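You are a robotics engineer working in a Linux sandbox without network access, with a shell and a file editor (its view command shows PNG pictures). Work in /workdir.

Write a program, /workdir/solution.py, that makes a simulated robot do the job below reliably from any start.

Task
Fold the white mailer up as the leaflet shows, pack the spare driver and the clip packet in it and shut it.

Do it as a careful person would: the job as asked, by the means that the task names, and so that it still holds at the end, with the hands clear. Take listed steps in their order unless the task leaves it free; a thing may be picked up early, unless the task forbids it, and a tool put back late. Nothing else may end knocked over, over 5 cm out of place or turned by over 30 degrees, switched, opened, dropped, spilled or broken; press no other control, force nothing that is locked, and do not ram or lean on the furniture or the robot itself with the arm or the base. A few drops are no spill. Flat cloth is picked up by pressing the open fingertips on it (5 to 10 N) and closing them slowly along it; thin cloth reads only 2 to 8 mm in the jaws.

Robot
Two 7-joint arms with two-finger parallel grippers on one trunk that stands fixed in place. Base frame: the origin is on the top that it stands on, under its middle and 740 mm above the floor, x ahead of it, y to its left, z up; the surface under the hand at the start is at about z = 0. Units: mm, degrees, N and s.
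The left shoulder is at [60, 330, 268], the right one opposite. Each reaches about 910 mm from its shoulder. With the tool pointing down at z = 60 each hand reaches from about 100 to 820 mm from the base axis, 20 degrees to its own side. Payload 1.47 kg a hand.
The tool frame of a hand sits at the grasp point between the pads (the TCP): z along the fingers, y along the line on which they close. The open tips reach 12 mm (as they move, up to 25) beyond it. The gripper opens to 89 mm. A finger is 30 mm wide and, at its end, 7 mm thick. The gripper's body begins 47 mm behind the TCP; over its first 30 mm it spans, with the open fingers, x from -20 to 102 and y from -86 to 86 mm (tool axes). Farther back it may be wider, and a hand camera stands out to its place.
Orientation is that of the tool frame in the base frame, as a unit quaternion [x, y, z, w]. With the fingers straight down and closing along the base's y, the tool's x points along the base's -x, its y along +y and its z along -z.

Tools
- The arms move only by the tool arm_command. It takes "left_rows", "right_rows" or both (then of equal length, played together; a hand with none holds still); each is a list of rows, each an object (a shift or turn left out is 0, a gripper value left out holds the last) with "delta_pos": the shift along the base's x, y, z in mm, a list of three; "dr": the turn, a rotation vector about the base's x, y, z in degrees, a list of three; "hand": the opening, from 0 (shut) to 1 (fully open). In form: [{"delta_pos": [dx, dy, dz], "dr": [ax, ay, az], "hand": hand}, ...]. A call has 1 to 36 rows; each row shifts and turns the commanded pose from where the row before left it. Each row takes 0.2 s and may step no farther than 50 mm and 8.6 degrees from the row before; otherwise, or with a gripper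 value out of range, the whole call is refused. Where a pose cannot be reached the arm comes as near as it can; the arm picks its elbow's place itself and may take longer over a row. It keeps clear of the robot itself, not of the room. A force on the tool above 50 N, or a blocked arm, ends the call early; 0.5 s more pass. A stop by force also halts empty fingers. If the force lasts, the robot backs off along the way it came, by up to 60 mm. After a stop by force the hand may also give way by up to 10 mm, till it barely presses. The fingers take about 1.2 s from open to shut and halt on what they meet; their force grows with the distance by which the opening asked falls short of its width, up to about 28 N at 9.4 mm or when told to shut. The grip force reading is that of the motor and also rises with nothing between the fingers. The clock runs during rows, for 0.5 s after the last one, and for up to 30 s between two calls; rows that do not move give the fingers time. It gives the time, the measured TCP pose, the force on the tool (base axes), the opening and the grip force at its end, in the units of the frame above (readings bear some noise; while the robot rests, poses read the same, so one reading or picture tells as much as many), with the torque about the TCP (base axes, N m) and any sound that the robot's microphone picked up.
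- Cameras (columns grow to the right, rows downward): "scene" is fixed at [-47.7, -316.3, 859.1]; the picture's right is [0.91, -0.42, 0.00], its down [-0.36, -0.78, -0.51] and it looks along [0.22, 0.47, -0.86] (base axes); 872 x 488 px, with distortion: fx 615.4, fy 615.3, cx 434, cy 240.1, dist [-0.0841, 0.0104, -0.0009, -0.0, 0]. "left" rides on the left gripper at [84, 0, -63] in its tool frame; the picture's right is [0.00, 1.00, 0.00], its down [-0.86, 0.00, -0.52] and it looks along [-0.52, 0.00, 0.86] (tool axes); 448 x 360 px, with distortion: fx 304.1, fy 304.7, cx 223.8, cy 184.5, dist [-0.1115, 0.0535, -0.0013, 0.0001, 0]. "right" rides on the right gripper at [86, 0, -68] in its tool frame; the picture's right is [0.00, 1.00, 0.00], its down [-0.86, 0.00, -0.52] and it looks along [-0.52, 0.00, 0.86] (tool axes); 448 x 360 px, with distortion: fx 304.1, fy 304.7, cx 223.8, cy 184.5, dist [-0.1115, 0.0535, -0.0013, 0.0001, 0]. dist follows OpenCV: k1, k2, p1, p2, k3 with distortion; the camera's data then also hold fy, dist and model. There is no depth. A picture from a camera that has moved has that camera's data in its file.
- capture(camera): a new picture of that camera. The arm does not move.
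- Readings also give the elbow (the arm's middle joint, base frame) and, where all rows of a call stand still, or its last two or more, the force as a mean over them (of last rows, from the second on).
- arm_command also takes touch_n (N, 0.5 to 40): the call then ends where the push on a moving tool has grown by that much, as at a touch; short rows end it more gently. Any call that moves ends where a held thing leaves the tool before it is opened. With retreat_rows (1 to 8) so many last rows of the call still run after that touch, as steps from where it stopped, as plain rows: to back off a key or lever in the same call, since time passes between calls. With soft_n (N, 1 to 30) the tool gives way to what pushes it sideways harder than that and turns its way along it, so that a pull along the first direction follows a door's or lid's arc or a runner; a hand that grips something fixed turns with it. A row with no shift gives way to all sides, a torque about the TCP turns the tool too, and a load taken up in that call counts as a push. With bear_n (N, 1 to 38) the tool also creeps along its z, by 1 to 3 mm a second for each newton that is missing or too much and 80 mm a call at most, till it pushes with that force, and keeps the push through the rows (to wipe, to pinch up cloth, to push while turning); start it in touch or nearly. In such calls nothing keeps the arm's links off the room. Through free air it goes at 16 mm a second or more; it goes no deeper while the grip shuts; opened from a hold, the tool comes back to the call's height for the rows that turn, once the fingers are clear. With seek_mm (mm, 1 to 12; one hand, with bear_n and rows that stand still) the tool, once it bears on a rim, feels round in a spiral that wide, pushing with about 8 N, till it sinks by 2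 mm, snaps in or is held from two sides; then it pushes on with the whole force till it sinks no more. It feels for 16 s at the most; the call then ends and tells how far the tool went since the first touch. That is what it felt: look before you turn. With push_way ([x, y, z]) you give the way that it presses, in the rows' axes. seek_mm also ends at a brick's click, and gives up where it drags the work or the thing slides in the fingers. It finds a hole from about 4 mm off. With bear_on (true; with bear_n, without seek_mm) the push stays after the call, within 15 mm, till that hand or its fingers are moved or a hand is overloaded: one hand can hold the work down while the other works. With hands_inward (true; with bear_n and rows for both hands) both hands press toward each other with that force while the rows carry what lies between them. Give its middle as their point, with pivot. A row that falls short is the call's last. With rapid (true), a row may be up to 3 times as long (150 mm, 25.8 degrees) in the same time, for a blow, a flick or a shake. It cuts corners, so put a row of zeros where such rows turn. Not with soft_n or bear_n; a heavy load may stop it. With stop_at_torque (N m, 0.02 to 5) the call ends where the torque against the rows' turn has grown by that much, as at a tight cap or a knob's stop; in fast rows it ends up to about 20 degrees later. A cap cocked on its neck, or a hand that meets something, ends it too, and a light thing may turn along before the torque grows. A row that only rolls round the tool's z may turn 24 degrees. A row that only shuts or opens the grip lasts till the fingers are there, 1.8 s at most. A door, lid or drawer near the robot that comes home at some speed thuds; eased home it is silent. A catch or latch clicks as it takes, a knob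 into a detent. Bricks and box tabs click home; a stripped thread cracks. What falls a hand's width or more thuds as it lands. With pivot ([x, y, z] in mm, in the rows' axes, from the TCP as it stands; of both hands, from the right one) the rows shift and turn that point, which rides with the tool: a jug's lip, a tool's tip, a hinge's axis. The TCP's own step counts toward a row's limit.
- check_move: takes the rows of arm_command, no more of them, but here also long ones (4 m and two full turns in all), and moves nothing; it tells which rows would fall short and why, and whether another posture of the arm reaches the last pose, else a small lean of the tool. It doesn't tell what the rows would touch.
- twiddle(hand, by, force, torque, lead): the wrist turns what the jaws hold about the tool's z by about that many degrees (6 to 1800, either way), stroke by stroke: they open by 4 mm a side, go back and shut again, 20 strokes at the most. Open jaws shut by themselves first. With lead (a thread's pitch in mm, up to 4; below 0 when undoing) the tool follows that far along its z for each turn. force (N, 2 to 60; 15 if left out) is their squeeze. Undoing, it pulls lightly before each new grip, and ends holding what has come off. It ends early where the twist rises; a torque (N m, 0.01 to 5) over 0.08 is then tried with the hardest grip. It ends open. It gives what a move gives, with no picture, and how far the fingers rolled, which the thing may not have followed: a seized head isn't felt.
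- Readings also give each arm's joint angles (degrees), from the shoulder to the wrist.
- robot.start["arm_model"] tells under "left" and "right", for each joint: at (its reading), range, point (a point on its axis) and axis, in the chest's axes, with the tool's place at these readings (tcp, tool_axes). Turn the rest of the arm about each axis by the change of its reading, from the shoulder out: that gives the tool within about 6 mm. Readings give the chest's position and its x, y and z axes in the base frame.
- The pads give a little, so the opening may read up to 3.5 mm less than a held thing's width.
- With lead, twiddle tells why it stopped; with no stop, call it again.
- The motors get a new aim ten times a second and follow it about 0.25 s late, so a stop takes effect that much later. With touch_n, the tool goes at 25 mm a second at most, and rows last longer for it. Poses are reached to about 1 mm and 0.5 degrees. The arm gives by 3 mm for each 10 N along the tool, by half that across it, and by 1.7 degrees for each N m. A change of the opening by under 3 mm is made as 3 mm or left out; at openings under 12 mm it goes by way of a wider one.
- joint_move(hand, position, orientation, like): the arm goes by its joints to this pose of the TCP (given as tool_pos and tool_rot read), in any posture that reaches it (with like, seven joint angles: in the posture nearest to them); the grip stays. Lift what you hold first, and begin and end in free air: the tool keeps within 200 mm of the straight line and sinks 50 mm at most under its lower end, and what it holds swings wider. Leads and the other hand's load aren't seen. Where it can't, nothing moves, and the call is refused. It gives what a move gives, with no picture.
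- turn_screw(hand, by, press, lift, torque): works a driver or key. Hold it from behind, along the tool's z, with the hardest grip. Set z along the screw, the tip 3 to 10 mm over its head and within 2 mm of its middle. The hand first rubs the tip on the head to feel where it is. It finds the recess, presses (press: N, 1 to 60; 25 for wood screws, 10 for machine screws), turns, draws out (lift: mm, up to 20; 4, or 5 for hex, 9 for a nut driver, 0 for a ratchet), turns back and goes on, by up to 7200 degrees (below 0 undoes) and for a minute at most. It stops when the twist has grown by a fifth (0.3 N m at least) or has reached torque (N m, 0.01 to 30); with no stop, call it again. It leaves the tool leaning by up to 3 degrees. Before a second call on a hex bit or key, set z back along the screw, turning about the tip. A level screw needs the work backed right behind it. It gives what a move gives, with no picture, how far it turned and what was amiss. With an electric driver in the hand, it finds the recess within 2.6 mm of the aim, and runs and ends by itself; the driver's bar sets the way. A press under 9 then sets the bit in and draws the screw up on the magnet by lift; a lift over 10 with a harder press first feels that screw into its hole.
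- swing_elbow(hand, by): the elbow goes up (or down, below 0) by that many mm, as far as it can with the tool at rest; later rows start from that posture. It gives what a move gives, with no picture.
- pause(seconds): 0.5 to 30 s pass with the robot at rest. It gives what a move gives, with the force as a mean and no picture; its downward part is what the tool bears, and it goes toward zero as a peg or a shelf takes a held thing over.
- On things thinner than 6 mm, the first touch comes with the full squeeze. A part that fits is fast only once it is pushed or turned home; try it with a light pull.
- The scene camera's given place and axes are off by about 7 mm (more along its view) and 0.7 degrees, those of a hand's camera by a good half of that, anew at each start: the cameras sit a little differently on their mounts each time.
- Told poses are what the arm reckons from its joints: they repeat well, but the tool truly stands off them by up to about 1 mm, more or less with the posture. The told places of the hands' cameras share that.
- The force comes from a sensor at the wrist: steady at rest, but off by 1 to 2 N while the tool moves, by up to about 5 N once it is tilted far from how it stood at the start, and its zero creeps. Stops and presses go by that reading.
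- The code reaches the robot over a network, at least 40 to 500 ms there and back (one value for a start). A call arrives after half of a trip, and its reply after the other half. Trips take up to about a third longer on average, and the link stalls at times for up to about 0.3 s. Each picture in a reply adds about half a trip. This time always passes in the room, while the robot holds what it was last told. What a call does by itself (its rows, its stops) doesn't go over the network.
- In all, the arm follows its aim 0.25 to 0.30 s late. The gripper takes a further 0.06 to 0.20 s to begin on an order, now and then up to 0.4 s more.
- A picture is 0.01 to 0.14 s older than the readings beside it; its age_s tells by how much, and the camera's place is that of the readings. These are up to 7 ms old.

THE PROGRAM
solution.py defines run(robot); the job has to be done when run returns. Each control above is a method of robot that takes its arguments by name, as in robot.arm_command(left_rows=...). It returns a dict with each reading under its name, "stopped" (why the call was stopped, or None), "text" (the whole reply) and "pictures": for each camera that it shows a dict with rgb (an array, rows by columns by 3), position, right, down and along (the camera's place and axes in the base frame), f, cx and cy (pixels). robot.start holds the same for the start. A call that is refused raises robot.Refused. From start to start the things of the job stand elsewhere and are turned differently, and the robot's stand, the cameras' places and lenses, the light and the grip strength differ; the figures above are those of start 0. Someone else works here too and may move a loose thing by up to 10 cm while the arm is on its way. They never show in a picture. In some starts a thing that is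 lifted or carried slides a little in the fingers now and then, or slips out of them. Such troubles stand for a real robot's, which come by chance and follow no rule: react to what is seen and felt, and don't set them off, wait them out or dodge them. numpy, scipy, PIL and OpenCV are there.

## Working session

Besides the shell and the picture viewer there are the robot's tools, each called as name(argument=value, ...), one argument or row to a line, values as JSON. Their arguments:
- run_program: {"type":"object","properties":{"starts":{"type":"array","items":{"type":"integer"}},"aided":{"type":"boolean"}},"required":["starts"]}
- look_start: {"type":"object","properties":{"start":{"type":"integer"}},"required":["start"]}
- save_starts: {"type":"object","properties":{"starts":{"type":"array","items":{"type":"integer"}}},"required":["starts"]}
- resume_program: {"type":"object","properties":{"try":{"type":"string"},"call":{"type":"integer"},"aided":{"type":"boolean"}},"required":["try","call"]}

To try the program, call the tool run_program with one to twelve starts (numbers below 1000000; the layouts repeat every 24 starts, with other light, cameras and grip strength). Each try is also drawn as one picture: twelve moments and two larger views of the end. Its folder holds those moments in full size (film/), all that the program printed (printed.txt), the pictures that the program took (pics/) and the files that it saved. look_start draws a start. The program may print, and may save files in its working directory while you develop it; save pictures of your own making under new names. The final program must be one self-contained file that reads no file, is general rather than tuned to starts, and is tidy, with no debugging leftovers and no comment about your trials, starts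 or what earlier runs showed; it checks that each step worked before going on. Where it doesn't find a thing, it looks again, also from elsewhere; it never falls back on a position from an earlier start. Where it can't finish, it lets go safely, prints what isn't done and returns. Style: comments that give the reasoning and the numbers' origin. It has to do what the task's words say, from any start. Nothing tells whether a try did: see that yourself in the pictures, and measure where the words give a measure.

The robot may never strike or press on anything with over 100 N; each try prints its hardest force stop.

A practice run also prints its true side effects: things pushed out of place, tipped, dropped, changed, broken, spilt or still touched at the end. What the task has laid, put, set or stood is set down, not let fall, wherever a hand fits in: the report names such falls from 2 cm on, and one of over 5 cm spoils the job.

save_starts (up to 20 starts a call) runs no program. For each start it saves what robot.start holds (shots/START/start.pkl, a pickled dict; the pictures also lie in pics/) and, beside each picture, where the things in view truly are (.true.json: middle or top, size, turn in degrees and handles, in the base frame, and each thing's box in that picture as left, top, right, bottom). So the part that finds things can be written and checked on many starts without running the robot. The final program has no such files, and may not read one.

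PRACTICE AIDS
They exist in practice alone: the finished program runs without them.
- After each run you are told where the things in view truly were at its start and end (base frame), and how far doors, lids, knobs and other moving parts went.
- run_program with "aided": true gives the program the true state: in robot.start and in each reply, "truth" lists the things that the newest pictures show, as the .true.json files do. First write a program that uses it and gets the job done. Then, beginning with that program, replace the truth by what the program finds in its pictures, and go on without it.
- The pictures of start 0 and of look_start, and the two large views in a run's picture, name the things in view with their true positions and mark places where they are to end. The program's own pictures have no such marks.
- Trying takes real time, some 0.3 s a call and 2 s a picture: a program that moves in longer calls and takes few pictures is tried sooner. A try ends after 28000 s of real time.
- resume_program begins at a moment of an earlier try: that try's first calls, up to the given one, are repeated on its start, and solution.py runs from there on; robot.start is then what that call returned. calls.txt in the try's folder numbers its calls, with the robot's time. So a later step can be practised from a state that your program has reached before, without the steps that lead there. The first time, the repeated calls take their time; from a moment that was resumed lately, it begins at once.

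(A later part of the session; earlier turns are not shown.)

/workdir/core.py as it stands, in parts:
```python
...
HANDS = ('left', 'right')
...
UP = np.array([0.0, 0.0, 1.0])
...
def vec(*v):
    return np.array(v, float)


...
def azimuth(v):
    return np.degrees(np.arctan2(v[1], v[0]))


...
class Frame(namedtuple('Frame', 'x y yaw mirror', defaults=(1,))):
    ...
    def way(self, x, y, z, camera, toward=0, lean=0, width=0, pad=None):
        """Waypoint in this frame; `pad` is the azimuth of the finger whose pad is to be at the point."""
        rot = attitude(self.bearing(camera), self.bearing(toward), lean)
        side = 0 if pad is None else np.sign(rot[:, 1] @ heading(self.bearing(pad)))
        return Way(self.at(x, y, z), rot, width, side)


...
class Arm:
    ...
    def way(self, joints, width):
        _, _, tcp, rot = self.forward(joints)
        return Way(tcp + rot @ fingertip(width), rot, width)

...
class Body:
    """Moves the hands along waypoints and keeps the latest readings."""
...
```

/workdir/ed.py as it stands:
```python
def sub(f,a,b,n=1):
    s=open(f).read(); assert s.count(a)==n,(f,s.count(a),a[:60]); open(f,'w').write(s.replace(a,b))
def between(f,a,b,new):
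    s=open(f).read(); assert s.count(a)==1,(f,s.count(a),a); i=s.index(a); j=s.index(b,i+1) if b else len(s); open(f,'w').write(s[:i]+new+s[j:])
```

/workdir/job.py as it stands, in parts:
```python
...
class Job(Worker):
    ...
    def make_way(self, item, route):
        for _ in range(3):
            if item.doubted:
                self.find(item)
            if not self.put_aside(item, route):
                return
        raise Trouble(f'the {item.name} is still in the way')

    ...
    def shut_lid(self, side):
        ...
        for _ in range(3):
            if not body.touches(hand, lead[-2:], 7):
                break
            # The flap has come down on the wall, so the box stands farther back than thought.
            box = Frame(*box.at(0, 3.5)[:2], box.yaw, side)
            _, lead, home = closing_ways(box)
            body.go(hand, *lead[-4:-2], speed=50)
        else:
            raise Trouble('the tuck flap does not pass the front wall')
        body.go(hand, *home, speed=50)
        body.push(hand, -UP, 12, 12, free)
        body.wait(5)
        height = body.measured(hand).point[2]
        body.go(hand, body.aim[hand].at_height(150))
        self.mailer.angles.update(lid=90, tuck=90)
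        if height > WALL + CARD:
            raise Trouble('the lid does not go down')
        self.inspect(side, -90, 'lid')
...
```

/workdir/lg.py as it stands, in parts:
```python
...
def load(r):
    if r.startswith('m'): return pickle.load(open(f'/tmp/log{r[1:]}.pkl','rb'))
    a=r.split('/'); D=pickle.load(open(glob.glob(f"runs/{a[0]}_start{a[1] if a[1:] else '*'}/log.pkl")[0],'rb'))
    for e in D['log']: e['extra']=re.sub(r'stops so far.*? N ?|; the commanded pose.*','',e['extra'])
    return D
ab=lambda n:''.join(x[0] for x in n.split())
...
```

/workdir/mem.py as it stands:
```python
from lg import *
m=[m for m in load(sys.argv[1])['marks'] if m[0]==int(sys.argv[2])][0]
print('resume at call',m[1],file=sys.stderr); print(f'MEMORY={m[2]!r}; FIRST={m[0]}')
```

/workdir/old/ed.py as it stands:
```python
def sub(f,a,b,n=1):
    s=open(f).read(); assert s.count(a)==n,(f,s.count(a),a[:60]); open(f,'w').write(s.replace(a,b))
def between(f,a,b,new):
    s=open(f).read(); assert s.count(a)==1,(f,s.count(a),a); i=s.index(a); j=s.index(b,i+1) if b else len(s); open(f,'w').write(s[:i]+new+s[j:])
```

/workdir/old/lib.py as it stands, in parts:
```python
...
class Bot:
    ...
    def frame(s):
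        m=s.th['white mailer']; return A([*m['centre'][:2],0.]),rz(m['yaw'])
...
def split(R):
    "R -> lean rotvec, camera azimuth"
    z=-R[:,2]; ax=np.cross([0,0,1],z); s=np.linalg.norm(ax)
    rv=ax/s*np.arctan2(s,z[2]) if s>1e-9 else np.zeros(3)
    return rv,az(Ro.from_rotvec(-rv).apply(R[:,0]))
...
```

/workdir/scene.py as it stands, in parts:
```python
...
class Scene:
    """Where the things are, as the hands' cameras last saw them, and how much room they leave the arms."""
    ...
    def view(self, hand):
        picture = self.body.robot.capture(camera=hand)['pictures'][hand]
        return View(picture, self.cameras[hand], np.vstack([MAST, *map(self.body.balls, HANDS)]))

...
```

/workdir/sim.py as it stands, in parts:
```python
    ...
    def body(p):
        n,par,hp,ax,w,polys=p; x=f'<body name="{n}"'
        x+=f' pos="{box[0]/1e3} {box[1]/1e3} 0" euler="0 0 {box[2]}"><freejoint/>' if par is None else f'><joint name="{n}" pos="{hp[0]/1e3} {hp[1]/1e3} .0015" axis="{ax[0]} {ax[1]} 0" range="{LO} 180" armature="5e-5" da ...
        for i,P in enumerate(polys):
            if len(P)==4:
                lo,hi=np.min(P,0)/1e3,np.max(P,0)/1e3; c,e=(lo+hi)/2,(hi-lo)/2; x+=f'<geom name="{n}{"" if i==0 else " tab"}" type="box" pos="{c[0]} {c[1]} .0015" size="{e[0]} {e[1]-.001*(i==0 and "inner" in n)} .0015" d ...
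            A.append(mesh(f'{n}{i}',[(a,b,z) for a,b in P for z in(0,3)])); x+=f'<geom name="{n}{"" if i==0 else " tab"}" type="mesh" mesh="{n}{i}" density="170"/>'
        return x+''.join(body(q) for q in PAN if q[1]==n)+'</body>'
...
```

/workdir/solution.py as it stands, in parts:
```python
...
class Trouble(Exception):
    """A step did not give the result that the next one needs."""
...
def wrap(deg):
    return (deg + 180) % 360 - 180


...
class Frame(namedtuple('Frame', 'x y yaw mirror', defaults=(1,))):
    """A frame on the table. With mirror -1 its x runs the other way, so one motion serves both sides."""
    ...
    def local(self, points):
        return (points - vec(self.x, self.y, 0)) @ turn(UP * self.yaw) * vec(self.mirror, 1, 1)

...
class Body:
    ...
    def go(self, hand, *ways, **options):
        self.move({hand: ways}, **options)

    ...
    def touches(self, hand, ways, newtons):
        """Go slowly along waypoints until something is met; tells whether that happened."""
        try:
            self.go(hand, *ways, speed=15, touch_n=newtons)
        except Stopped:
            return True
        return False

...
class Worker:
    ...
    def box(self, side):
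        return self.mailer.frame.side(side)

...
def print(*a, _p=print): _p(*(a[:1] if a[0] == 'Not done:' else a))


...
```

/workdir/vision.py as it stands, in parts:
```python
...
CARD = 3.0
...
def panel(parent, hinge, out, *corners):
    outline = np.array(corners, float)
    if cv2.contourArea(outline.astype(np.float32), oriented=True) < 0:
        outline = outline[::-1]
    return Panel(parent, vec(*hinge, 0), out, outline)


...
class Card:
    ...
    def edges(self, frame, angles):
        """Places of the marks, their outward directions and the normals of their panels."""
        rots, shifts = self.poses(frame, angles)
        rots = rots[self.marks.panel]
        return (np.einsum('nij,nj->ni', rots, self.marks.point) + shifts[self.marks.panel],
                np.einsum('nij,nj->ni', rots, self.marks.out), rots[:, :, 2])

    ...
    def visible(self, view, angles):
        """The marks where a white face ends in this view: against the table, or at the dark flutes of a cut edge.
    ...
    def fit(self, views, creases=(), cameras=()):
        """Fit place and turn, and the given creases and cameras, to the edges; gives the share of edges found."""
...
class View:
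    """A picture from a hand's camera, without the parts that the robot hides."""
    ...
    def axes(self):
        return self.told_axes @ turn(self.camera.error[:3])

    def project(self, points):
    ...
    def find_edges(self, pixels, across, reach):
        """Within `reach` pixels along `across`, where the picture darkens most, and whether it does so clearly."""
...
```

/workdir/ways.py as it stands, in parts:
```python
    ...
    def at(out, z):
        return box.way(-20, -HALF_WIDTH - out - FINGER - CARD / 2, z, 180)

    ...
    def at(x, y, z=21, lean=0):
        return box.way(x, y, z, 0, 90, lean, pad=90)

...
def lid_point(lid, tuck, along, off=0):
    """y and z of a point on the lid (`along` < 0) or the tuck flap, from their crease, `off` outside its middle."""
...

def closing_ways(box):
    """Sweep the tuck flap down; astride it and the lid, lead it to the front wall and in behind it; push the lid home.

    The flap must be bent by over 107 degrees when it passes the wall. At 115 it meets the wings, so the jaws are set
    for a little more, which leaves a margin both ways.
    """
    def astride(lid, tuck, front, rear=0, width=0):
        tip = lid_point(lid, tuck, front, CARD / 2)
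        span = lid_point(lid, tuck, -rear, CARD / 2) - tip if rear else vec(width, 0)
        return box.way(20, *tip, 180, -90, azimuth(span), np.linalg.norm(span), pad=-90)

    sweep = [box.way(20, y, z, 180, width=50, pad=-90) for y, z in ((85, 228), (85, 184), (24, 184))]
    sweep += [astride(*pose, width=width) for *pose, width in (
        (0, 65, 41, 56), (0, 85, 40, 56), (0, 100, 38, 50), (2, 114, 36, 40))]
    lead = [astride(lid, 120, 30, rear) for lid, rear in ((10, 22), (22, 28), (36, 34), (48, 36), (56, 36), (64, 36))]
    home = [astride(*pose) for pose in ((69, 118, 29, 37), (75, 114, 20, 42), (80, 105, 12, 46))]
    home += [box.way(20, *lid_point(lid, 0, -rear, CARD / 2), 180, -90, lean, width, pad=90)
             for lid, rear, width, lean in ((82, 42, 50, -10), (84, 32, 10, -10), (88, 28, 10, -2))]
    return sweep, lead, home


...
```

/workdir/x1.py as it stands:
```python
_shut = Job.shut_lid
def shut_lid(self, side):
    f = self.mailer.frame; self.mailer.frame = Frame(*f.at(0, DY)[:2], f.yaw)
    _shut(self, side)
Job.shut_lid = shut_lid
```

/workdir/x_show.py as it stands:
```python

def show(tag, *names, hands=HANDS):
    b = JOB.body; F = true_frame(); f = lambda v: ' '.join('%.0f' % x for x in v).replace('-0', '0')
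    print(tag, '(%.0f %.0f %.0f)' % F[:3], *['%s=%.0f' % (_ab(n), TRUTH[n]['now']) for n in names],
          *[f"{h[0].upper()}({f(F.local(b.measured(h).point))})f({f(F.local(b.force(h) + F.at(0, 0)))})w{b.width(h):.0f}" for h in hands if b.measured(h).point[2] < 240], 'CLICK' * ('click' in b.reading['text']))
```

resume_program(
  try="043_start56",
  call=452,
  aided=true,
)

```text
start 56: the program ran to its end; ended at 929 s after 45 calls; force stops 0; side effects: none; picture: runs/049_start56/film.png
truly, at the start (base frame, mm): white mailer middle [110.0, -185.0, 2.0], turned -27.0 degrees; spare driver middle [273.0, 117.0, 11.0], turned -140.0 degrees; white mailer inside top [112.0, -182.0, 3.0], turned -27.0 degrees; clip packet middle [181.0, -511.0, 9.0], turned -83.0 degrees; leaflet middle [509.0, -15.0, 133.0], turned -89.0 degrees; white mailer right lid wing middle [267.0, -87.0, 2.0], turned to 0.0 degrees (shut 90.0, open 0.0); white mailer right back ear middle [237.0, -161.0, 2.0], turned to 0.0 degrees (shut 90.0, open 0.0); white mailer tuck flap middle [217.0, 24.0, 2.0], turned to -0.0 degrees (shut 90.0, open 0.0); white mailer lid middle [183.0, -43.0, 2.0], turned to -0.0 degrees (shut 90.0, open 0.0); white mailer right inner wall middle [274.0, -269.0, 2.0], turned to -0.0 degrees (shut 90.0, open 0.0); white mailer right wall top middle [244.0, -253.0, 2.0], turned to -0.0 degrees (shut 90.0, open 0.0); white mailer right outer wall middle [213.0, -238.0, 2.0], turned to -0.0 degrees (shut 90.0, open 0.0); white mailer back wall middle [147.0, -114.0, 2.0], turned to -0.0 degrees (shut 90.0, open 0.0)
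truly, at the end (base frame, mm): 
truly, parts that move: white mailer right lid wing turns from 90 (shut) to 0 (open) degrees: 0 at the start, 0 to 101.5 on the way, 101.4 at the end; white mailer right back ear turns from 90 (shut) to 0 (open) degrees: 0 at the start, 0 to 89.5 on the way, 89.4 at the end; white mailer tuck flap turns from 90 (shut) to 0 (open) degrees: -0 at the start, -0.2 to 115.2 on the way, 88.1 at the end; white mailer lid turns from 90 (shut) to 0 (open) degrees: -0 at the start, -13.2 to 91.5 on the way, 91.5 at the end; white mailer right inner wall turns from 90 (shut) to 0 (open) degrees: -0 at the start, -0 to 93.7 on the way, 93.7 at the end; white mailer right wall top turns from 90 (shut) to 0 (open) degrees: -0 at the start, -0 to 88.8 on the way, 85.7 at the end; white mailer right outer wall turns from 90 (shut) to 0 (open) degrees: -0 at the start, -0 to 89.8 on the way, 89.6 at the end; white mailer back wall turns from 90 (shut) to 0 (open) degrees: -0 at the start, -0 to 91.2 on the way, 91.2 at the end
12 #22 884s (306 1 -90) bw=89 fw=90 liw=88 llw=95 low=90 lwt=91 rbe=89 rfe=89 riw=93 rlw=102 row=90 rwt=87 tf=32
13 #43 925s (307 1 -89) l=92 tf=88
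end #45 928s (307 1 -89) 143
```

```bash
cd /workdir && python3 lg.py 049/56 29: l | head -12
```

```text
29 hover/grip L(-18 36 147)f(0 -1 5)w40 
30 shut_lid/shut_lid L(-19 -16 103)f(0 -1 4)w36 wm=313 0 2 -91 0 sd=312 -31 14 1 0 cp=312 27 12 -179 0 l=46 tf=113 
31 shut_lid/touches L(-19 -26 84)f(1 0 2)w36 wm=316 1 2 -90 0 sd=315 -29 14 2 0 cp=315 30 12 -178 0 l=64 tf=108 
32 shut_lid/shut_lid L(-19 -19 70)f(0 1 1)w10 wm=307 1 2 -89 0 sd=308 -30 14 4 0 cp=305 31 12 -177 0 l=86 tf=93 
33 shut_lid/push L(-19 -19 65)f(0 0 2)w10 l=90 tf=89 
34 L(-19 -19 63)f(-2 0 6)w10 
35 L(-19 -18 63)f(-3 1 8)w10 
36 L(-19 -17 63)f(-4 1 10)w11 
37 L(-19 -17 63)f(-4 1 12)w11 
38 shut_lid/wait L(-19 -17 62)f(-4 1 12)w11 
39 shut_lid/shut_lid L(-21 -20 150)f(0 0 0)w10 
40 hover/rise 
```

```bash
cd /workdir && python3 - <<'E'
from ed import *
sub('ways.py','def closing_ways(box):','def closing_ways(box, bend=122):')
sub('ways.py','''    for a little more, which leaves a margin both ways.''','''    for a larger `bend`: what is too much only shifts the box.''')
sub('ways.py','astride(lid, 120, 30, rear)','astride(lid, bend, 30, rear)')
sub('ways.py','((69, 118, 29, 37), (75, 114, 20, 42)','((69, bend - 4, 29, 37), (75, 114, 20, 42)')
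between('job.py','        for _ in range(3):\n            if not body.touches(hand, lead','        else:\n            raise Trouble(\'the tuck flap does','''        for bend in (130, 138, 146):
            if not body.touches(hand, lead[-2:], 7):
                break
            # The flap has come down on the wall: lift it off and bend it farther.
            body.go(hand, lead[-3], speed=20)
            _, lead, home = closing_ways(box, bend)
            body.go(hand, lead[-3], speed=10)
''')
E
./mk.sh TRUE_TRACK=True ATTEMPTS=1 "$(python3 mem.py 043/56 12)" DY=-8; cat x_show.py x1.py >> solution.py; python3 -c "import solution"
cat > /tmp/ve.py <<'E'
import sys; sys.path.insert(0,'/workdir')
from lg import *
NAMES = {'front': 'front wall', 'back': 'back wall', 'lid': 'lid', 'tuck': 'tuck flap'}
for _s, _h in {1:'right',-1:'left'}.items():
    NAMES.update({(a, _s): f'{_h} {b}' for a, b in (('front ear',) * 2, ('back ear',) * 2, ('wing', 'lid wing'), ('outer', 'outer wall'), ('rim', 'wall top'), ('inner', 'inner wall'))})
for r in sys.argv[1:]:
    D=load(r); print(r)
    for i,L in enumerate(D['looks']):
        if 'got' not in L: continue
        m=L['truth']['white mailer']; F=Frame(m[0],m[1],m[3]); g=Frame(*L['got'][0]); d=F.local(g.at(0,0))
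        print(i,'/'.join(x[:10] for x in L['where'].split('/')[:-1] if x!='look')[-34:],int(L['ok']),'%.1f %.1f %.1f'%(d[0],d[1],wrap(g.yaw-F.yaw)),'' if 'white mailer' in L['fresh'] else 'stale',*['%s %.0f/%.0f'%(ab(NAMES[c]),L['got'][1][c],L['truth'][NAMES[c]]) for c in L['creases']])
E
python3 /tmp/ve.py 043/56 | head -50
```

```text
043/56
12 etch/find_blank/glances/_logged_vi 1 0.4 -1.6 0.0 
13 fetch/draw_blank/_logged_vi 1 1.7 1.2 0.5 
14 etch/find_blank/glances/_logged_vi 1 1.8 -0.8 0.1  tf 50/48
15 fetch/draw_blank/_logged_vi 1 2.4 0.5 -0.1 
16 etch/find_blank/glances/_logged_vi 1 1.5 -0.6 0.1  tf 51/50
17 fold_back/sighted/_logged_vi 1 -0.6 0.1 0.1 
18 fold_back/sighted/_logged_vi 0 -2.0 1.0 0.0 
19 fold_back/inspect/_logged_vi 1 2.5 -1.0 0.3  bw 79/78
20 fold_front/sighted/_logged_vi 1 -0.1 -1.2 -0.6 
21 fold_front/pin/sighted/_logged_vi 1 2.6 -1.1 -0.5 
22 fold_front/inspect/_logged_vi 1 -0.0 1.0 -0.3  fw 78/79 bw 72/73
23 front/take_wall/sighted/_logged_vi 1 -0.3 4.2 -1.6 
24 fold_ears/inspect/_logged_vi 1 2.5 -1.0 0.2  bw 73/72
25 fold_ears/inspect/_logged_vi 1 1.7 -1.2 0.0  bw 62/62 rfe 92/92 rbe 87/87
26 front/take_wall/sighted/_logged_vi 1 0.3 -3.5 -0.8 
27 fold_ears/inspect/_logged_vi 1 0.2 0.9 0.2  bw 61/62
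28 fold_ears/inspect/_logged_vi 1 1.0 0.7 0.0  bw 57/59 lfe 91/92 lbe 87/87
29 _side/hold_ears/sighted/_logged_vi 1 0.2 0.3 0.2 
30 fold_side/inspect/_logged_vi 1 2.1 -0.9 0.0 
31 fold_side/inspect/_logged_vi 1 2.8 0.1 0.3 
32 clamp/take_wall/sighted/_logged_vi 1 3.4 1.0 0.2 
33 fold_side/inspect/_logged_vi 0 1.0 1.0 0.0 
34 fold_side/inspect/_logged_vi 0 0.0 0.0 0.0 
37 pack/inspect/_logged_vi 0 0.0 0.0 0.0 
40 pack/inspect/_logged_vi 1 2.8 0.2 -0.1 
41 clamp/take_wall/sighted/_logged_vi 0 0.0 0.0 0.0 
42 fold_wing/inspect/_logged_vi 1 0.8 1.3 -0.1 
43 fold_wing/inspect/_logged_vi 1 0.8 0.0 0.0  rlw 102/102
44 clamp/take_wall/sighted/_logged_vi 0 0.0 0.0 0.0 
45 fold_wing/inspect/_logged_vi 0 0.0 0.0 0.0 
46 fold_wing/inspect/_logged_vi 1 0.3 1.9 -0.1  llw 97/96
47 shut_lid/inspect/_logged_vi 1 -3.0 -0.5 -0.2  l 90/52
48 over/find_blank/glances/_logged_vi 1 0.1 -0.4 -0.2 
49 clamp/take_wall/sighted/_logged_vi 1 3.1 -2.7 -0.1 resume at call 452
```

resume_program(
  try="043_start56",
  call=452,
  aided=true,
)

```text
start 56: the program ran to its end; ended at 932 s after 47 calls; force stops 0; side effects: none; picture: runs/050_start56/film.png
truly, at the start (base frame, mm): white mailer middle [110.0, -185.0, 2.0], turned -27.0 degrees; spare driver middle [273.0, 117.0, 11.0], turned -140.0 degrees; white mailer inside top [112.0, -182.0, 3.0], turned -27.0 degrees; clip packet middle [181.0, -511.0, 9.0], turned -83.0 degrees; leaflet middle [509.0, -15.0, 133.0], turned -89.0 degrees; white mailer right lid wing middle [267.0, -87.0, 2.0], turned to 0.0 degrees (shut 90.0, open 0.0); white mailer right back ear middle [237.0, -161.0, 2.0], turned to 0.0 degrees (shut 90.0, open 0.0); white mailer tuck flap middle [217.0, 24.0, 2.0], turned to -0.0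 degrees (shut 90.0, open 0.0); white mailer lid middle [183.0, -43.0, 2.0], turned to -0.0 degrees (shut 90.0, open 0.0); white mailer right inner wall middle [274.0, -269.0, 2.0], turned to -0.0 degrees (shut 90.0, open 0.0); white mailer right wall top middle [244.0, -253.0, 2.0], turned to -0.0 degrees (shut 90.0, open 0.0); white mailer right outer wall middle [213.0, -238.0, 2.0], turned to -0.0 degrees (shut 90.0, open 0.0); white mailer back wall middle [147.0, -114.0, 2.0], turned to -0.0 degrees (shut 90.0, open 0.0)
truly, at the end (base frame, mm): white mailer middle [308.0, 4.0, 2.0], turned -89.0 degrees; spare driver middle [308.0, -27.0, 14.0], turned 2.0 degrees; clip packet middle [307.0, 38.0, 12.0], turned -178.0 degrees
truly, parts that move: white mailer right lid wing turns from 90 (shut) to 0 (open) degrees: 0 at the start, 0 to 101.5 on the way, 101.4 at the end; white mailer right back ear turns from 90 (shut) to 0 (open) degrees: 0 at the start, 0 to 89.5 on the way, 89.4 at the end; white mailer tuck flap turns from 90 (shut) to 0 (open) degrees: -0 at the start, -0.3 to 105.5 on the way, 49.7 at the end; white mailer lid turns from 90 (shut) to 0 (open) degrees: -0 at the start, -13.2 to 86.6 on the way, 52.7 at the end; white mailer right inner wall turns from 90 (shut) to 0 (open) degrees: -0 at the start, -0 to 93.4 on the way, 93.4 at the end; white mailer right wall top turns from 90 (shut) to 0 (open) degrees: -0 at the start, -0 to 88.8 on the way, 85.9 at the end; white mailer right outer wall turns from 90 (shut) to 0 (open) degrees: -0 at the start, -0 to 89.8 on the way, 89.6 at the end; white mailer back wall turns from 90 (shut) to 0 (open) degrees: -0 at the start, -0 to 91.2 on the way, 91.2 at the end
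12 #22 884s (305 0 -90) bw=89 fw=90 liw=88 llw=95 low=90 lwt=91 rbe=89 rfe=89 riw=93 rlw=102 row=90 rwt=87 tf=32
13 #41 923s (308 4 -89) l=53 tf=50
Could not shut the lid: the lid does not go down.
Not done:
end #47 931s (308 4 -89) 138
```

```bash
cd /workdir && python3 lg.py 050/56 29: l | head -12
```

```text
29 hover/grip L(-19 24 146)f(0 -1 4)w40 
30 shut_lid/shut_lid L(-18 -20 103)f(-1 -2 4)w34 l=50 
31 shut_lid/touches L(-18 -24 98)f(-1 1 1)w34 wm=307 1 2 -90 0 sd=309 -29 14 1 0 l=54 stopped in row 5 (left hand): the force on the tool changed by as much as was asked
32 shut_lid/shut_lid L(-18 -24 103)f(0 -1 2)w34 wm=311 1 2 -90 0 sd=312 -30 14 1 0 cp=313 30 12 -179 0 l=52 tf=98 
33 L(-18 -26 102)f(-1 -1 2)w32 wm=315 1 2 -90 0 sd=316 -30 14 1 0 cp=317 31 12 -179 0 l=54 
34 shut_lid/touches L(-18 -31 95)f(0 -1 2)w32 l=60 tf=91 stopped in row 4 (left hand): the held thing left the tool
35 L(-18 -40 85)f(0 -1 1)w31 wm=320 2 2 -90 0 sd=319 -29 14 1 0 cp=321 34 12 -179 0 l=69 tf=81 stopped in row 5 (left hand): the held thing left the tool
36 L(-18 -40 85)f(0 -1 1)w31 
37 shut_lid/shut_lid L(-17 -33 71)f(0 1 5)w10 wm=309 3 2 -89 0 sd=309 -28 14 2 0 cp=308 37 12 -178 0 l=86 tf=50 
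38 shut_lid/push L(-17 -33 70)f(-1 0 8)w10 tf=48 
39 L(-17 -33 69)f(-3 0 11)w10 tf=45 
40 shut_lid/wait L(-18 -33 69)f(-3 0 10)w10 tf=42 
```

```bash
cd /workdir && python3 - <<'E'
from ed import *
between('ways.py','def closing_ways(box, bend=122):','\n\nPACKING_LEAN','''def closing_ways(box):
    """Sweep the tuck flap down; astride it and the lid, lead it to the front wall and in behind it; push the lid home.

    The flap must be bent by over 107 degrees when it passes the wall, and at 115 it meets the wings. The hand's arc
    lies 2.5 mm too far back: that only shifts the loose box, whereas too far forward the flap would open.
    """
    def astride(lid, tuck, front, rear=0, width=0):
        tip = lid_point(lid, tuck, front, CARD / 2)
        span = lid_point(lid, tuck, -rear, CARD / 2) - tip if rear else vec(width, 0)
        return box.way(20, tip[0] + 2.5, tip[1], 180, -90, azimuth(span), np.linalg.norm(span), pad=-90)

    sweep = [box.way(20, y, z, 180, width=50, pad=-90) for y, z in ((85, 228), (85, 184), (24, 184))]
    sweep += [astride(*pose, width=width) for *pose, width in (
        (0, 65, 41, 56), (0, 85, 40, 56), (0, 100, 38, 50), (2, 114, 36, 40))]
    lead = [astride(lid, 117, 30, rear) for lid, rear in ((10, 24), (22, 30), (36, 35), (48, 36), (56, 36), (64, 36))]
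    home = [astride(*pose) for pose in ((69, 116, 29, 37), (75, 113, 20, 42), (80, 105, 12, 46))]
    home += [box.way(20, *lid_point(lid, 0, -rear, CARD / 2), 180, -90, lean, width, pad=90)
             for lid, rear, width, lean in ((82, 42, 50, -10), (84, 32, 10, -10), (88, 28, 10, -2))]
    return sweep, lead, home
''')
between('job.py','        for bend in (130, 138, 146):','        body.go(hand, *home','''        if body.touches(hand, lead[-2:], 7):
            raise Trouble('the tuck flap has come down on the front wall')
''')
E
cat > w.py <<'E'
"""offline vision harness over the looks of real runs"""
import pickle,sys,time,glob
for f in 'core vision scene'.split(): exec(compile(open(f+'.py').read(),f+'.py','exec'))
from lg import load, ab
np.set_printoptions(precision=2,suppress=True,linewidth=200)
class R: start=pickle.load(open('shots/0/start.pkl','rb'))
NAMES = {'front': 'front wall', 'back': 'back wall', 'lid': 'lid', 'tuck': 'tuck flap'}
for _s, _h in {1:'right',-1:'left'}.items():
    NAMES.update({(a, _s): f'{_h} {b}' for a, b in (('front ear',) * 2, ('back ear',) * 2, ('wing', 'lid wing'), ('outer', 'outer wall'), ('rim', 'wall top'), ('inner', 'inner wall'))})
def mkview(L,cams):
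    v=View({**L['pic'],'rgb':cv2.imdecode(L['pic']['rgb'],1)},cams[L['hand']],L['balls']); v.hand=L['hand']; return v
def tf(L,n='white mailer'): m=L['truth'][n]; return Frame(m[0],m[1],m[3])
def ta(L): return {'floor':0,**{k:L['truth'].get(n,0) for k,n in NAMES.items()}}
def err(L,g): F=tf(L); return np.r_[F.local(g.at(0,0))[:2],wrap(g.yaw-F.yaw)]
def wh(L): return '/'.join(x[:10] for x in L['where'].split('/')[:-2] if x!='look')[-30:]
def paint(view,card=None,z=2):
    im=view.rgb[:,:,::-1].astype(np.uint8).copy(); im[np.isnan(view.light),2]=160; im=cv2.resize(im,None,fx=z,fy=z,interpolation=cv2.INTER_CUBIC)
    if card:
        _,_,P,A=card.visible(view,card.angles); f,c=view.find_edges(P,A,3); ok=c&(np.linalg.norm(f-P,axis=1)<1.5)
        for p,o in zip(P,ok): cv2.circle(im,tuple((((p+.5)*z-.5)*8).astype(int).tolist()),10,(0,200,0) if o else (0,0,255),-1,shift=3)
    return im
RUNS=['043/%d'%k for k in (48,49,55,56,57,59,64,69)]
E
cat > /tmp/cal.py <<'E'
exec(open('w.py').read())
# true camera errors: fit cameras to all looks with the true poses (one small free offset per look)
for r in RUNS:
    D=load(r); LK=D['looks']; S=Scene(Body(R)); M=S.mailer; sv=[L for L in LK if 'survey' in L['where']][:10]
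    V=[mkview(L,S.cameras) for L in sv]; M.frame=tf(sv[-1]); sh=M.fit(V,cameras=list(S.cameras.values()))
    print(r,len(LK),'share %.2f'%sh,'rms %.2f'%np.sqrt(np.mean(np.minimum(M.res**2,2))),err(sv[-1],M.frame),S.cameras['left'].error,S.cameras['right'].error,[len(m[1]) for m in M.matches])
    F=M.frame
    o=[]
    for v in V[2:]:
        M.frame=F; M.fit([v]); o.append(np.r_[(M.frame.at(0,0)-F.at(0,0))@np.c_[v.axes[:,0],np.cross(UP,v.axes[:,0])],M.frame.yaw-F.yaw].round(1))
    print('   ',*o)
E
export OMP_NUM_THREADS=1 OPENBLAS_NUM_THREADS=1; PYTHONPATH=. python3 /tmp/cal.py | head -30
```

```text
Traceback (most recent call last):
  File "/tmp/cal.py", line 1, in <module>
    exec(open('w.py').read())
    ~~~~^^^^^^^^^^^^^^^^^^^^^
  File "<string>", line 3, in <module>
  File "core.py", line 6, in <module>
    import cv2
ModuleNotFoundError: No module named 'cv2'
```

```bash
cd /workdir && export OMP_NUM_THREADS=1 OPENBLAS_NUM_THREADS=1; echo $PYTHONPATH; PYTHONPATH=$PYTHONPATH:. python3 /tmp/cal.py | head -30
```

```text
043/48 39 share 0.93 rms 0.61 [0.66 1.72 0.1 ] [-0.28  0.15 -0.23 -0.07  7.02  8.27] [-0.53 -0.26  0.24  4.24 -4.54  7.54] [56, 0, 150, 136, 90, 72, 95, 172, 155, 68]
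    [ 0.  -0.3 -0.1] [-0.2 -0.2 -0.2] [-0.3  1.  -0.1] [ 1.1  0.1 -0.2] [ 0.2 -0.4  0.1] [0.4 0.1 0.1] [-0.1  0.9  0.1] [-0.1 -0.9 -0. ]
043/49 50 share 0.88 rms 0.72 [ 0.74  0.72 -0.15] [ 0.16 -0.6  -0.01  0.72 -1.45 -5.18] [-0.5  -0.32 -0.11 -1.48  0.71  0.65] [0, 66, 99, 187, 165, 78, 162, 151, 91, 82]
    [0.1 1.1 0. ] [ 0.4 -0.  -0. ] [-0.5 -0.3  0. ] [ 0.  -0.1 -0.1] [ 0.1  0.7 -0. ] [-1.3  0.6 -0.3] [-1.5 -1.   0.3] [ 2.3 -1.4 -0.3]
043/55 36 share 0.89 rms 0.73 [-0.82  3.15 -0.15] [-0.15  0.07 -0.49  0.31  0.48  1.17] [-0.05 -0.49 -0.23  0.37  7.27  4.77] [0, 66, 107, 180, 179, 83, 181, 124, 100, 83]
    [ 0.1 -0.2 -0.3] [-0.   0.1 -0.1] [-0.1  0.3 -0.2] [-0.3 -0.8 -0.1] [0.  0.  0.3] [-0.4 -0.5  0.3] [0.7 0.  0.4] [-0.9  0.3  0.4]
043/56 50 share 0.87 rms 0.72 [ 1.06 -0.7   0.08] [-0.16  0.08  0.15  2.55  4.07  3.43] [-0.17  0.12 -0.03 -1.16  0.85  4.3 ] [0, 65, 122, 220, 194, 87, 181, 158, 114, 85]
    [-0.   0.6 -0. ] [-0.2 -0.4 -0. ] [-0.4 -0.2  0. ] [-0.   0.1  0. ] [0.9 1.  0.1] [-0.7  0.5 -0.1] [-0.9 -0.8  0.2] [ 2.2 -0.8 -0.6]
043/57 37 share 0.91 rms 0.69 [ 1.24  0.97 -0.18] [ 0.41  0.25  0.08 -3.98  1.78  6.01] [ 0.02 -0.26  0.17 -2.96 -3.33 -4.58] [72, 0, 164, 148, 110, 92, 118, 194, 167, 90]
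    [-0.2 -0.6 -0.4] [ 0.4 -0.7 -0.3] [-0.7  0.4 -0.3] [ 1.9 -0.3 -0.3] [ 0.7 -0.5  0.2] [0.3 0.2 0.1] [-0.3  0.5  0.1] [-0.9 -0.7  0.3]
043/59 12 share 0.93 rms 0.67 [-1.29  0.47  0.18] [-0.15 -0.38 -0.05  3.77 -1.76  3.54] [-0.3  -0.31 -0.22  2.52 -2.16 -3.37] [0, 69, 142, 203, 187, 106, 183, 177, 119, 104]
    [0.  0.9 0.1] [ 1.  -0.4  0.2] [-0.5 -0.1  0. ] [ 0.2  0.3 -0. ] [ 0.4  0.9 -0.1] [-0.8  0.2 -0.2] [-0.4 -1.3 -0.1] [ 1.2 -1.4 -0.3]
043/64 10 share 0.93 rms 0.64 [0.17 0.68 0.66] [ 0.03  0.45 -0.62 -5.27 -1.6  -0.74] [-0.19  0.48 -0.25 -0.89  2.58 -5.06] [21, 16, 226, 201, 214, 151, 241, 193, 197, 152]
    [-0.1 -0.5 -0. ] [-0.9 -0.2 -0. ] [-0.1  1.8 -0.1] [ 0.7 -0.4 -0. ] [ 0.1 -0.5  0. ] [ 0.6 -0.2  0. ] [0.2 0.8 0. ] [-1.4  0.   0.1]
043/69 34 share 0.93 rms 0.61 [ 0.68 -0.37  0.02] [ 0.16  0.08 -0.08 -2.96  0.47 -6.05] [-0.07  0.61 -0.3   0.25 -4.73  8.39] [79, 0, 175, 120, 85, 86, 97, 144, 185, 88]
    [-0.6  1.2  0.2] [0.4 0.4 0.1] [ 0.8 -0.9  0.2] [-2.  -1.4  0.3] [-0.7  0.5 -0.1] [-0.5 -0.2 -0.1] [ 0.8 -0.3 -0.1] [ 1.3 -0.7 -0.2]
```

```bash
cd /workdir && cat > /tmp/cal2.py <<'E'
exec(open('w.py').read())
# per camera: fit with true poses; compare parameter sets
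from collections import defaultdict
RES=defaultdict(list); OUT={}
for r in ['043/48','043/49','043/55','043/56','043/57','043/69']:
    D=load(r); LK=D['looks']; S=Scene(Body(R)); M=S.mailer
    for h in HANDS:
        cam=S.cameras[h]; cam.error=LK[-1]['error']*0
        cam.error=[L for L in LK if L['hand']==h][-1]['error'].copy(); mt=[]
        for L in LK:
            if L['hand']!=h or 'white mailer' not in L['fresh']: continue
            v=mkview(L,S.cameras); M.frame=tf(L); M.angles=ta(L)
            if M.angles['outer',1]>10 or M.angles['outer',-1]>10: continue
            F=M.frame
            if M.fit([v])<.6: continue
            _,which,lift,found,across=M.matches[0]; g=np.abs(M.res)<2
            P,O,N=M.edges(F,ta(L)); mt.append((v,(P[which]+lift*N[which])[g],found[g],across[g],which[g],dict(v.picture),O[which][g]))
        def res(n):
            cam.error=n[:6]; o=[]
            for v,P,f,a,w,p0,_ in mt:
                v.picture={**p0,'f':p0['f']*(1+n[6]/100),'fy':p0['fy']*(1+n[6]/100),'cx':p0['cx']+n[8],'cy':p0['cy']+n[9],'dist':np.array(p0['dist'])+vec(n[10]/100,0,0,0,0)}
                o.append(((v.project(P)-f)*a).sum(1)+n[7])
            return np.concatenate(o)
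        for k in (6,8,11):
            s=least_squares(lambda n:res(np.r_[n,np.zeros(11-k)]),np.zeros(k),loss='cauchy',f_scale=.6)
            print(r,h[0],k,len(s.fun),'%.3f'%np.sqrt(np.mean(np.minimum(s.fun**2,2))),s.x.round(1))
        OUT[r,h]=s.x; e=res(s.x); i=0
        for v,P,f,a,w,p0,O in mt:
            px=((v.project(P+O)-v.project(P))*a).sum(1)
            for j,x in enumerate(w):
                if px[j]>.4: RES[x].append(-e[i+j]/px[j])
            i+=len(w)
pickle.dump((OUT,dict(RES)),open('/tmp/cal2.pkl','wb'))
E
export OMP_NUM_THREADS=1 OPENBLAS_NUM_THREADS=1; time python3 /tmp/cal2.py | head -40
```

```text
043/48 l 6 2084 0.922 [-0.6  0.1 -0.2 -0.6  4.8  7.9]
043/48 l 8 2084 0.836 [-0.6  0.1 -0.2 -0.7  5.   7.6 -0.4  0.7]
043/48 l 11 2084 0.808 [ 0.5  0.1 -0.2 -0.3  4.2  8.4 -0.5  0.7 -0.3 -7.   1. ]
043/48 r 6 2134 0.684 [-0.6 -0.   0.   2.3 -4.5  6.6]
043/48 r 8 2134 0.655 [-0.6  0.   0.   2.2 -4.5  6.8 -0.3  0.3]
043/48 r 11 2134 0.651 [-0.8  0.1  0.   2.7 -4.6  5.9 -0.1  0.3  1.1  1.1  0.1]
043/49 l 6 1530 0.902 [ 0.  -0.1 -0.1 -3.5 -3.  -4.5]
043/49 l 8 1530 0.835 [ 0.  -0.1 -0.1 -3.6 -2.9 -2.5 -0.8  0.5]
043/49 l 11 1530 0.811 [ 0.4 -0.3 -0.1 -4.6 -3.4 -3.2 -0.9  0.6 -1.4 -2.7  1.1]
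043/49 r 6 2351 0.835 [-0.4 -0.3 -0.1 -2.8  1.8  0.1]
043/49 r 8 2351 0.834 [-0.4 -0.3 -0.1 -2.6  2.   0.5 -0.2  0.1]
043/49 r 11 2351 0.830 [-0.4 -0.6 -0.1 -3.5  2.3  1.2 -0.6  0.2 -2.4  0.2  0.5]
043/55 l 6 1562 0.759 [-0.2 -0.1  0.2  1.1  0.1  1.2]
043/55 l 8 1562 0.709 [-0.2 -0.2  0.2  1.6  0.2  5.2 -1.4  0.3]
043/55 l 11 1562 0.688 [ 0.4 -0.3  0.1  1.5 -0.2  4.4 -1.3  0.4 -0.3 -3.8  0.5]
043/55 r 6 2542 1.022 [-0.4 -1.2 -0.1  5.5  6.   6.2]
043/55 r 8 2542 1.012 [-0.5 -1.2 -0.2  5.5  5.4  6.3 -0.5  0.6]
043/55 r 11 2542 1.008 [ 0.2 -1.4 -0.1  3.9  4.4 10.9 -1.5  0.6 -2.3 -4.5 -0. ]
043/56 l 6 1517 0.785 [-0.2  0.1  0.3  1.7  3.3  4.7]
043/56 l 8 1517 0.717 [-0.3  0.2  0.3  1.1  2.9  2.7  0.5  0.4]
043/56 l 11 1517 0.701 [-0.2  0.1  0.3  0.3  2.9  1.3  0.6  0.5 -1.4 -0.8  0.6]
043/56 r 6 2478 0.831 [-0.1  0.   0.  -1.5  1.6  4.1]
043/56 r 8 2478 0.812 [-0.   0.1  0.1 -2.   1.9  5.7 -0.3 -0.2]
043/56 r 11 2478 0.813 [-0.1 -0.1  0.1 -2.3  2.2  7.  -0.6 -0.2 -1.2  0.5 -0.4]
043/57 l 6 2078 0.823 [ 0.4  0.3  0.1 -5.2  2.3  5.5]
043/57 l 8 2078 0.749 [ 0.4  0.2  0.2 -5.   2.1  6.2 -0.5  0.6]
043/57 l 11 2078 0.750 [ 0.7  0.1  0.2 -5.   1.5  6.3 -0.4  0.6 -0.8 -2.4 -0.1]
043/57 r 6 2102 0.933 [ 0.2  0.2  0.2 -7.5 -2.5 -5. ]
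043/57 r 8 2102 0.912 [ 0.4  0.2  0.1 -7.5 -1.4 -0.3 -1.5  0.2]
043/57 r 11 2102 0.910 [ 0.5  0.5  0.2 -8.1 -1.8  0.5 -1.3  0.1  0.8 -1.  -1.5]
043/69 l 6 2089 0.751 [ 0.   0.  -0.2 -2.1 -0.5 -5.1]
043/69 l 8 2089 0.739 [ 0.1  0.  -0.2 -1.9 -0.2 -4.4 -0.3  0.3]
043/69 l 11 2089 0.737 [ 0.3  0.1 -0.2 -1.1 -0.5 -2.9 -0.5  0.3  1.  -1.4 -0.4]
043/69 r 6 1582 0.868 [-0.3 -0.1 -0.3  6.  -6.1 10.2]
043/69 r 8 1582 0.829 [-0.2  0.  -0.3  5.3 -5.9 10.7 -0.5  0.4]
043/69 r 11 1582 0.820 [ 0.3  0.4 -0.4  5.6 -6.4 10.6 -0.8  0.5  2.6 -3.1  0.4]
real	0m17.638s
user	0m17.468s
sys	0m0.169s
```

```bash
cd /workdir && cat > /tmp/cal3.py <<'E'
exec(open('w.py').read())
OUT,RES=pickle.load(open('/tmp/cal2.pkl','rb'))
S=Scene(Body(R)); M=S.mailer; names=list(M.panels); from collections import defaultdict
G=defaultdict(list)
for i,v in RES.items(): G[names[M.marks.panel[i]],int(round(azimuth(M.marks.out[i])))]+=v
print(*['%s%d:%.1f'%(ab(NAMES.get(k[0],'floor')),k[1],np.median(v)) for k,v in sorted(G.items(),key=str) if len(v)>40])
for r in ['043/55','043/57']:
    LK=load(r)['looks']; print(r)
    for h in HANDS: S.cameras[h].error=OUT[r,h][:6]
    for i,L in enumerate(LK):
        if 'white mailer' not in L['fresh'] or L['hand']!='right': continue
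        v=mkview(L,S.cameras); n=OUT[r,L['hand']]; p0=v.picture
        v.picture={**p0,'f':p0['f']*(1+n[6]/100),'fy':p0['fy']*(1+n[6]/100),'cx':p0['cx']+n[8],'cy':p0['cy']+n[9],'dist':np.array(p0['dist'])+vec(n[10]/100,0,0,0,0)}
        M.frame=tf(L); M.angles=ta(L); s=M.fit([v]); e=load(r)['log'][L['n']-2]
        print(i,wh(L),'%.2f'%s,len(M.res),'%.2f'%np.sqrt(np.mean(np.minimum(M.res**2,2))),err(L,M.frame).round(1),e['name'],p0.get('age_s'),tf(L).local(v.eye).round())
print({k:v for k,v in p0.items() if k!='rgb'})
E
export OMP_NUM_THREADS=1 OPENBLAS_NUM_THREADS=1; time python3 /tmp/cal3.py | head -60
```

```text
bw-180:-0.3 bw0:0.8 bw90:0.3 f-90:0.2 fw-90:-0.3 l-180:-0.1 l0:0.5 l90:0.5 tf-180:-1.2 tf0:-0.5 tf112:0.1 tf157:-0.5 tf23:0.2 tf68:0.6 tf90:0.6 lbe-180:0.4 lbe123:-0.9 lbe90:-0.6 rbe0:0.9 rbe57:-0.6 rbe90:-0.6 lfe-123:-0.5 lfe-180:0.8 lfe-90:-0.4 lfe0:0.4 rfe-180:0.4 rfe-57:-0.2 rfe-90:-0.5 rfe0:1.0 liw-180:0.4 liw-93:-0.2 liw93:0.2 riw-87:0.3 riw0:0.8 riw87:-0.2 low-90:-0.4 low90:-0.3 row-90:-0.1 row90:-0.5 lwt-90:-1.2 lwt90:-1.0 rwt-90:-1.0 rwt90:-1.3 llw-114:0.6 llw-140:-0.6 llw-180:-0.9 llw109:0.3 rlw-40:0.0 rlw-66:1.1 rlw0:-0.2 rlw71:0.4
043/55
1 survey 0.81 66 0.91 [-2.1  3.5 -1.2] joint_move 0.046 [247. 385. 392.]
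2 survey 0.95 112 0.68 [-2.8  1.1 -0.8] joint_move 0.018 [-28. 170. 372.]
3 survey 0.97 178 0.55 [-0.8  0.6 -0.7] joint_move 0.039 [-206.  201.  372.]
4 survey 0.78 178 0.83 [-0.1  1.9 -0.9] joint_move 0.027 [-331.   18.  371.]
5 survey 0.87 83 0.92 [-2.3  4.1 -0.3] joint_move 0.019 [-190.   27.  372.]
12 fetch/find_blank/glances 0.87 187 0.86 [-0.4  0.5 -0.7] joint_move 0.044 [-43. 236. 361.]
14 fetch/find_blank/glances 0.95 187 0.72 [0.3 0.9 0.1] joint_move 0.039 [-42. 239. 362.]
15 fetch/draw_blank 0.68 107 0.92 [ 1.   4.2 -0.2] arm_command 0.023 [-109.  281.  354.]
16 fetch/find_blank/glances 0.93 233 0.72 [1.6 0.4 0. ] arm_command 0.045 [  6. 257. 361.]
17 fetch/draw_blank 0.67 122 0.94 [ 0.3  4.2 -0.6] arm_command 0.029 [-79. 233. 350.]
18 fetch/find_blank/glances 0.93 238 0.78 [ 1.7  1.  -0.1] arm_command 0.022 [  7. 249. 362.]
21 fold_back/inspect 0.77 187 0.87 [0.4 0.8 0.3] arm_command 0.019 [173.   3. 342.]
22 fold_front/sighted 0.85 126 0.73 [-2.3 -1.4 -1.2] joint_move 0.021 [ 68.  22. 332.]
23 fold_front/pin/sighted 0.82 147 0.78 [ 0.3  1.5 -0.5] arm_command 0.033 [229.  -3. 353.]
26 fold_ears/inspect 0.89 122 0.65 [-0.5  1.  -0.4] joint_move 0.024 [175.  -3. 342.]
27 fold_ears/inspect 0.95 171 0.56 [-0.8  1.1 -0.2] arm_command 0.022 [175.  -2. 341.]
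28 s/hold_front/take_wall/sighted 0.87 76 0.67 [-1.3  1.2 -0.2] joint_move 0.039 [150. -70. 327.]
32 fold_side/inspect 0.81 168 0.86 [ 1.3  2.7 -0. ] joint_move 0.047 [ 56. -93. 342.]
33 recover/find_blank/glances 0.79 149 0.88 [0.  1.6 0. ] joint_move 0.047 [  4. 241. 362.]
35 s/hold_front/take_wall/sighted 0.89 89 0.74 [-0.6  0.3 -0.6] joint_move 0.018 [150. -70. 327.]
043/57
1 survey 0.00 0 nan [0. 0. 0.] joint_move 0.023 [428. 591. 398.]
2 survey 0.96 165 0.60 [ 1.6  1.2 -0.3] joint_move 0.046 [215. 340. 378.]
3 survey 0.97 153 0.50 [ 0.9  0.3 -0.3] joint_move 0.045 [ 18. 323. 378.]
4 survey 0.95 108 0.57 [ 1.4 -1.4 -0.4] joint_move 0.03 [-57. 103. 378.]
5 survey 0.80 93 0.81 [ 2.6  0.  -0. ] joint_move 0.037 [ 96. 153. 378.]
14 fetch/make_way/find/glances 0.99 69 0.38 [ 1.2  1.7 -0.2] joint_move 0.037 [190. 537. 368.]
16 fetch/draw_blank 0.93 102 0.59 [ 0.  -0.8 -0.3] arm_command 0.047 [-87. 266. 360.]
17 fetch/find_blank/glances 0.96 227 0.57 [-0.9 -0.6 -0.1] arm_command 0.049 [ -8. 260. 369.]
18 fetch/draw_blank 0.96 124 0.50 [-0.4 -2.  -0.1] arm_command 0.04 [-88. 214. 357.]
19 fetch/find_blank/glances 0.96 229 0.58 [-1.  -1.1 -0. ] arm_command 0.033 [ -8. 255. 369.]
22 fold_back/inspect 0.92 185 0.50 [ 0.5 -0.4  0.1] arm_command 0.019 [182.  12. 349.]
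25 fold_front/inspect 0.89 171 0.61 [ 0.6 -1.   0.3] arm_command 0.021 [183.   3. 349.]
26 s/hold_front/take_wall/sighted 0.79 69 0.56 [ 0.5 -1.7  0.5] joint_move 0.036 [159. -60. 332.]
30 fold_ears/inspect 0.86 138 0.66 [ 1.5  0.1 -0.1] joint_move 0.049 [184.   7. 348.]
31 fold_ears/inspect 0.90 171 0.64 [ 0.2  0.1 -0.2] arm_command 0.044 [183.   6. 348.]
32 fold_side/hold_ears/sighted 0.88 153 0.70 [ 1.8 -1.5 -0.1] joint_move 0.018 [ 89. -57. 361.]
34 recover/find_blank/glances 0.90 152 0.62 [-0.1 -1.9  0.2] joint_move 0.024 [ -7. 248. 368.]
35 ld_ears/hold_front/pin/sighted 0.92 186 0.62 [ 1.3 -0.6  0. ] joint_move 0.036 [238.   3. 359.]
{'position': array([ 278.9, -236.8,  360.8]), 'right': array([-1.,  0.,  0.]), 'down': array([0.  , 0.86, 0.52]), 'along': array([ 0.  ,  0.52, -0.86]), 'f': 304.1, 'cx': 223.8, 'cy': 184.5, 'fy': 304.7, 'dist': array([-0.11,  0.05, -0.  ,  0.  ,  0.  ]), 'model': 'radial', 'age_s': 0.036}
numpy/_core/fromnumeric.py:3860: RuntimeWarning: Mean of empty slice.
  return _methods._mean(a, axis=axis, dtype=dtype,
numpy/_core/_methods.py:144: RuntimeWarning: invalid value encountered in scalar divide
  ret = ret.dtype.type(ret / rcount)

real	0m3.677s
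user	0m3.489s
sys	0m0.188s
```

```bash
cd /workdir && cat > /tmp/sv.py <<'E'
exec(open('w.py').read())
S=Scene(Body(R)); M=S.mailer; ims=[]
for a in sys.argv[1:]:
    r,i=a.rsplit(':'); L=load(r)['looks'][int(i)]; S.cameras[L['hand']].error=[x for x in load(r)['looks'] if x['hand']==L['hand']][-1]['error']
    v=mkview(L,S.cameras); M.frame=tf(L); M.angles=ta(L); s=M.fit([v]); print(a,wh(L),'%.2f'%s,err(L,M.frame)); ims.append(paint(v,M,1.5 if len(sys.argv)>3 else 2))
ims+=[ims[0]*0]*(len(ims)%2)
cv2.imwrite('pics/m.png',np.vstack([np.hstack(ims[i:i+2]) for i in range(0,len(ims),2)]))
E
export OMP_NUM_THREADS=1 OPENBLAS_NUM_THREADS=1; python3 /tmp/sv.py 043/55:15 043/55:4 043/56:33 043/56:41| head
```

```text
043/55:15 fetch/draw_blank 0.93 [1.74 3.4  0.23]
043/55:4 survey 0.91 [-1.03  2.98 -0.33]
043/56:33 fold_side/inspect 0.66 [-1.29 -0.22 -0.07]
043/56:41 d_wing/clamp/take_wall/sighted 0.47 [ 0.74  1.82 -0.27]
```

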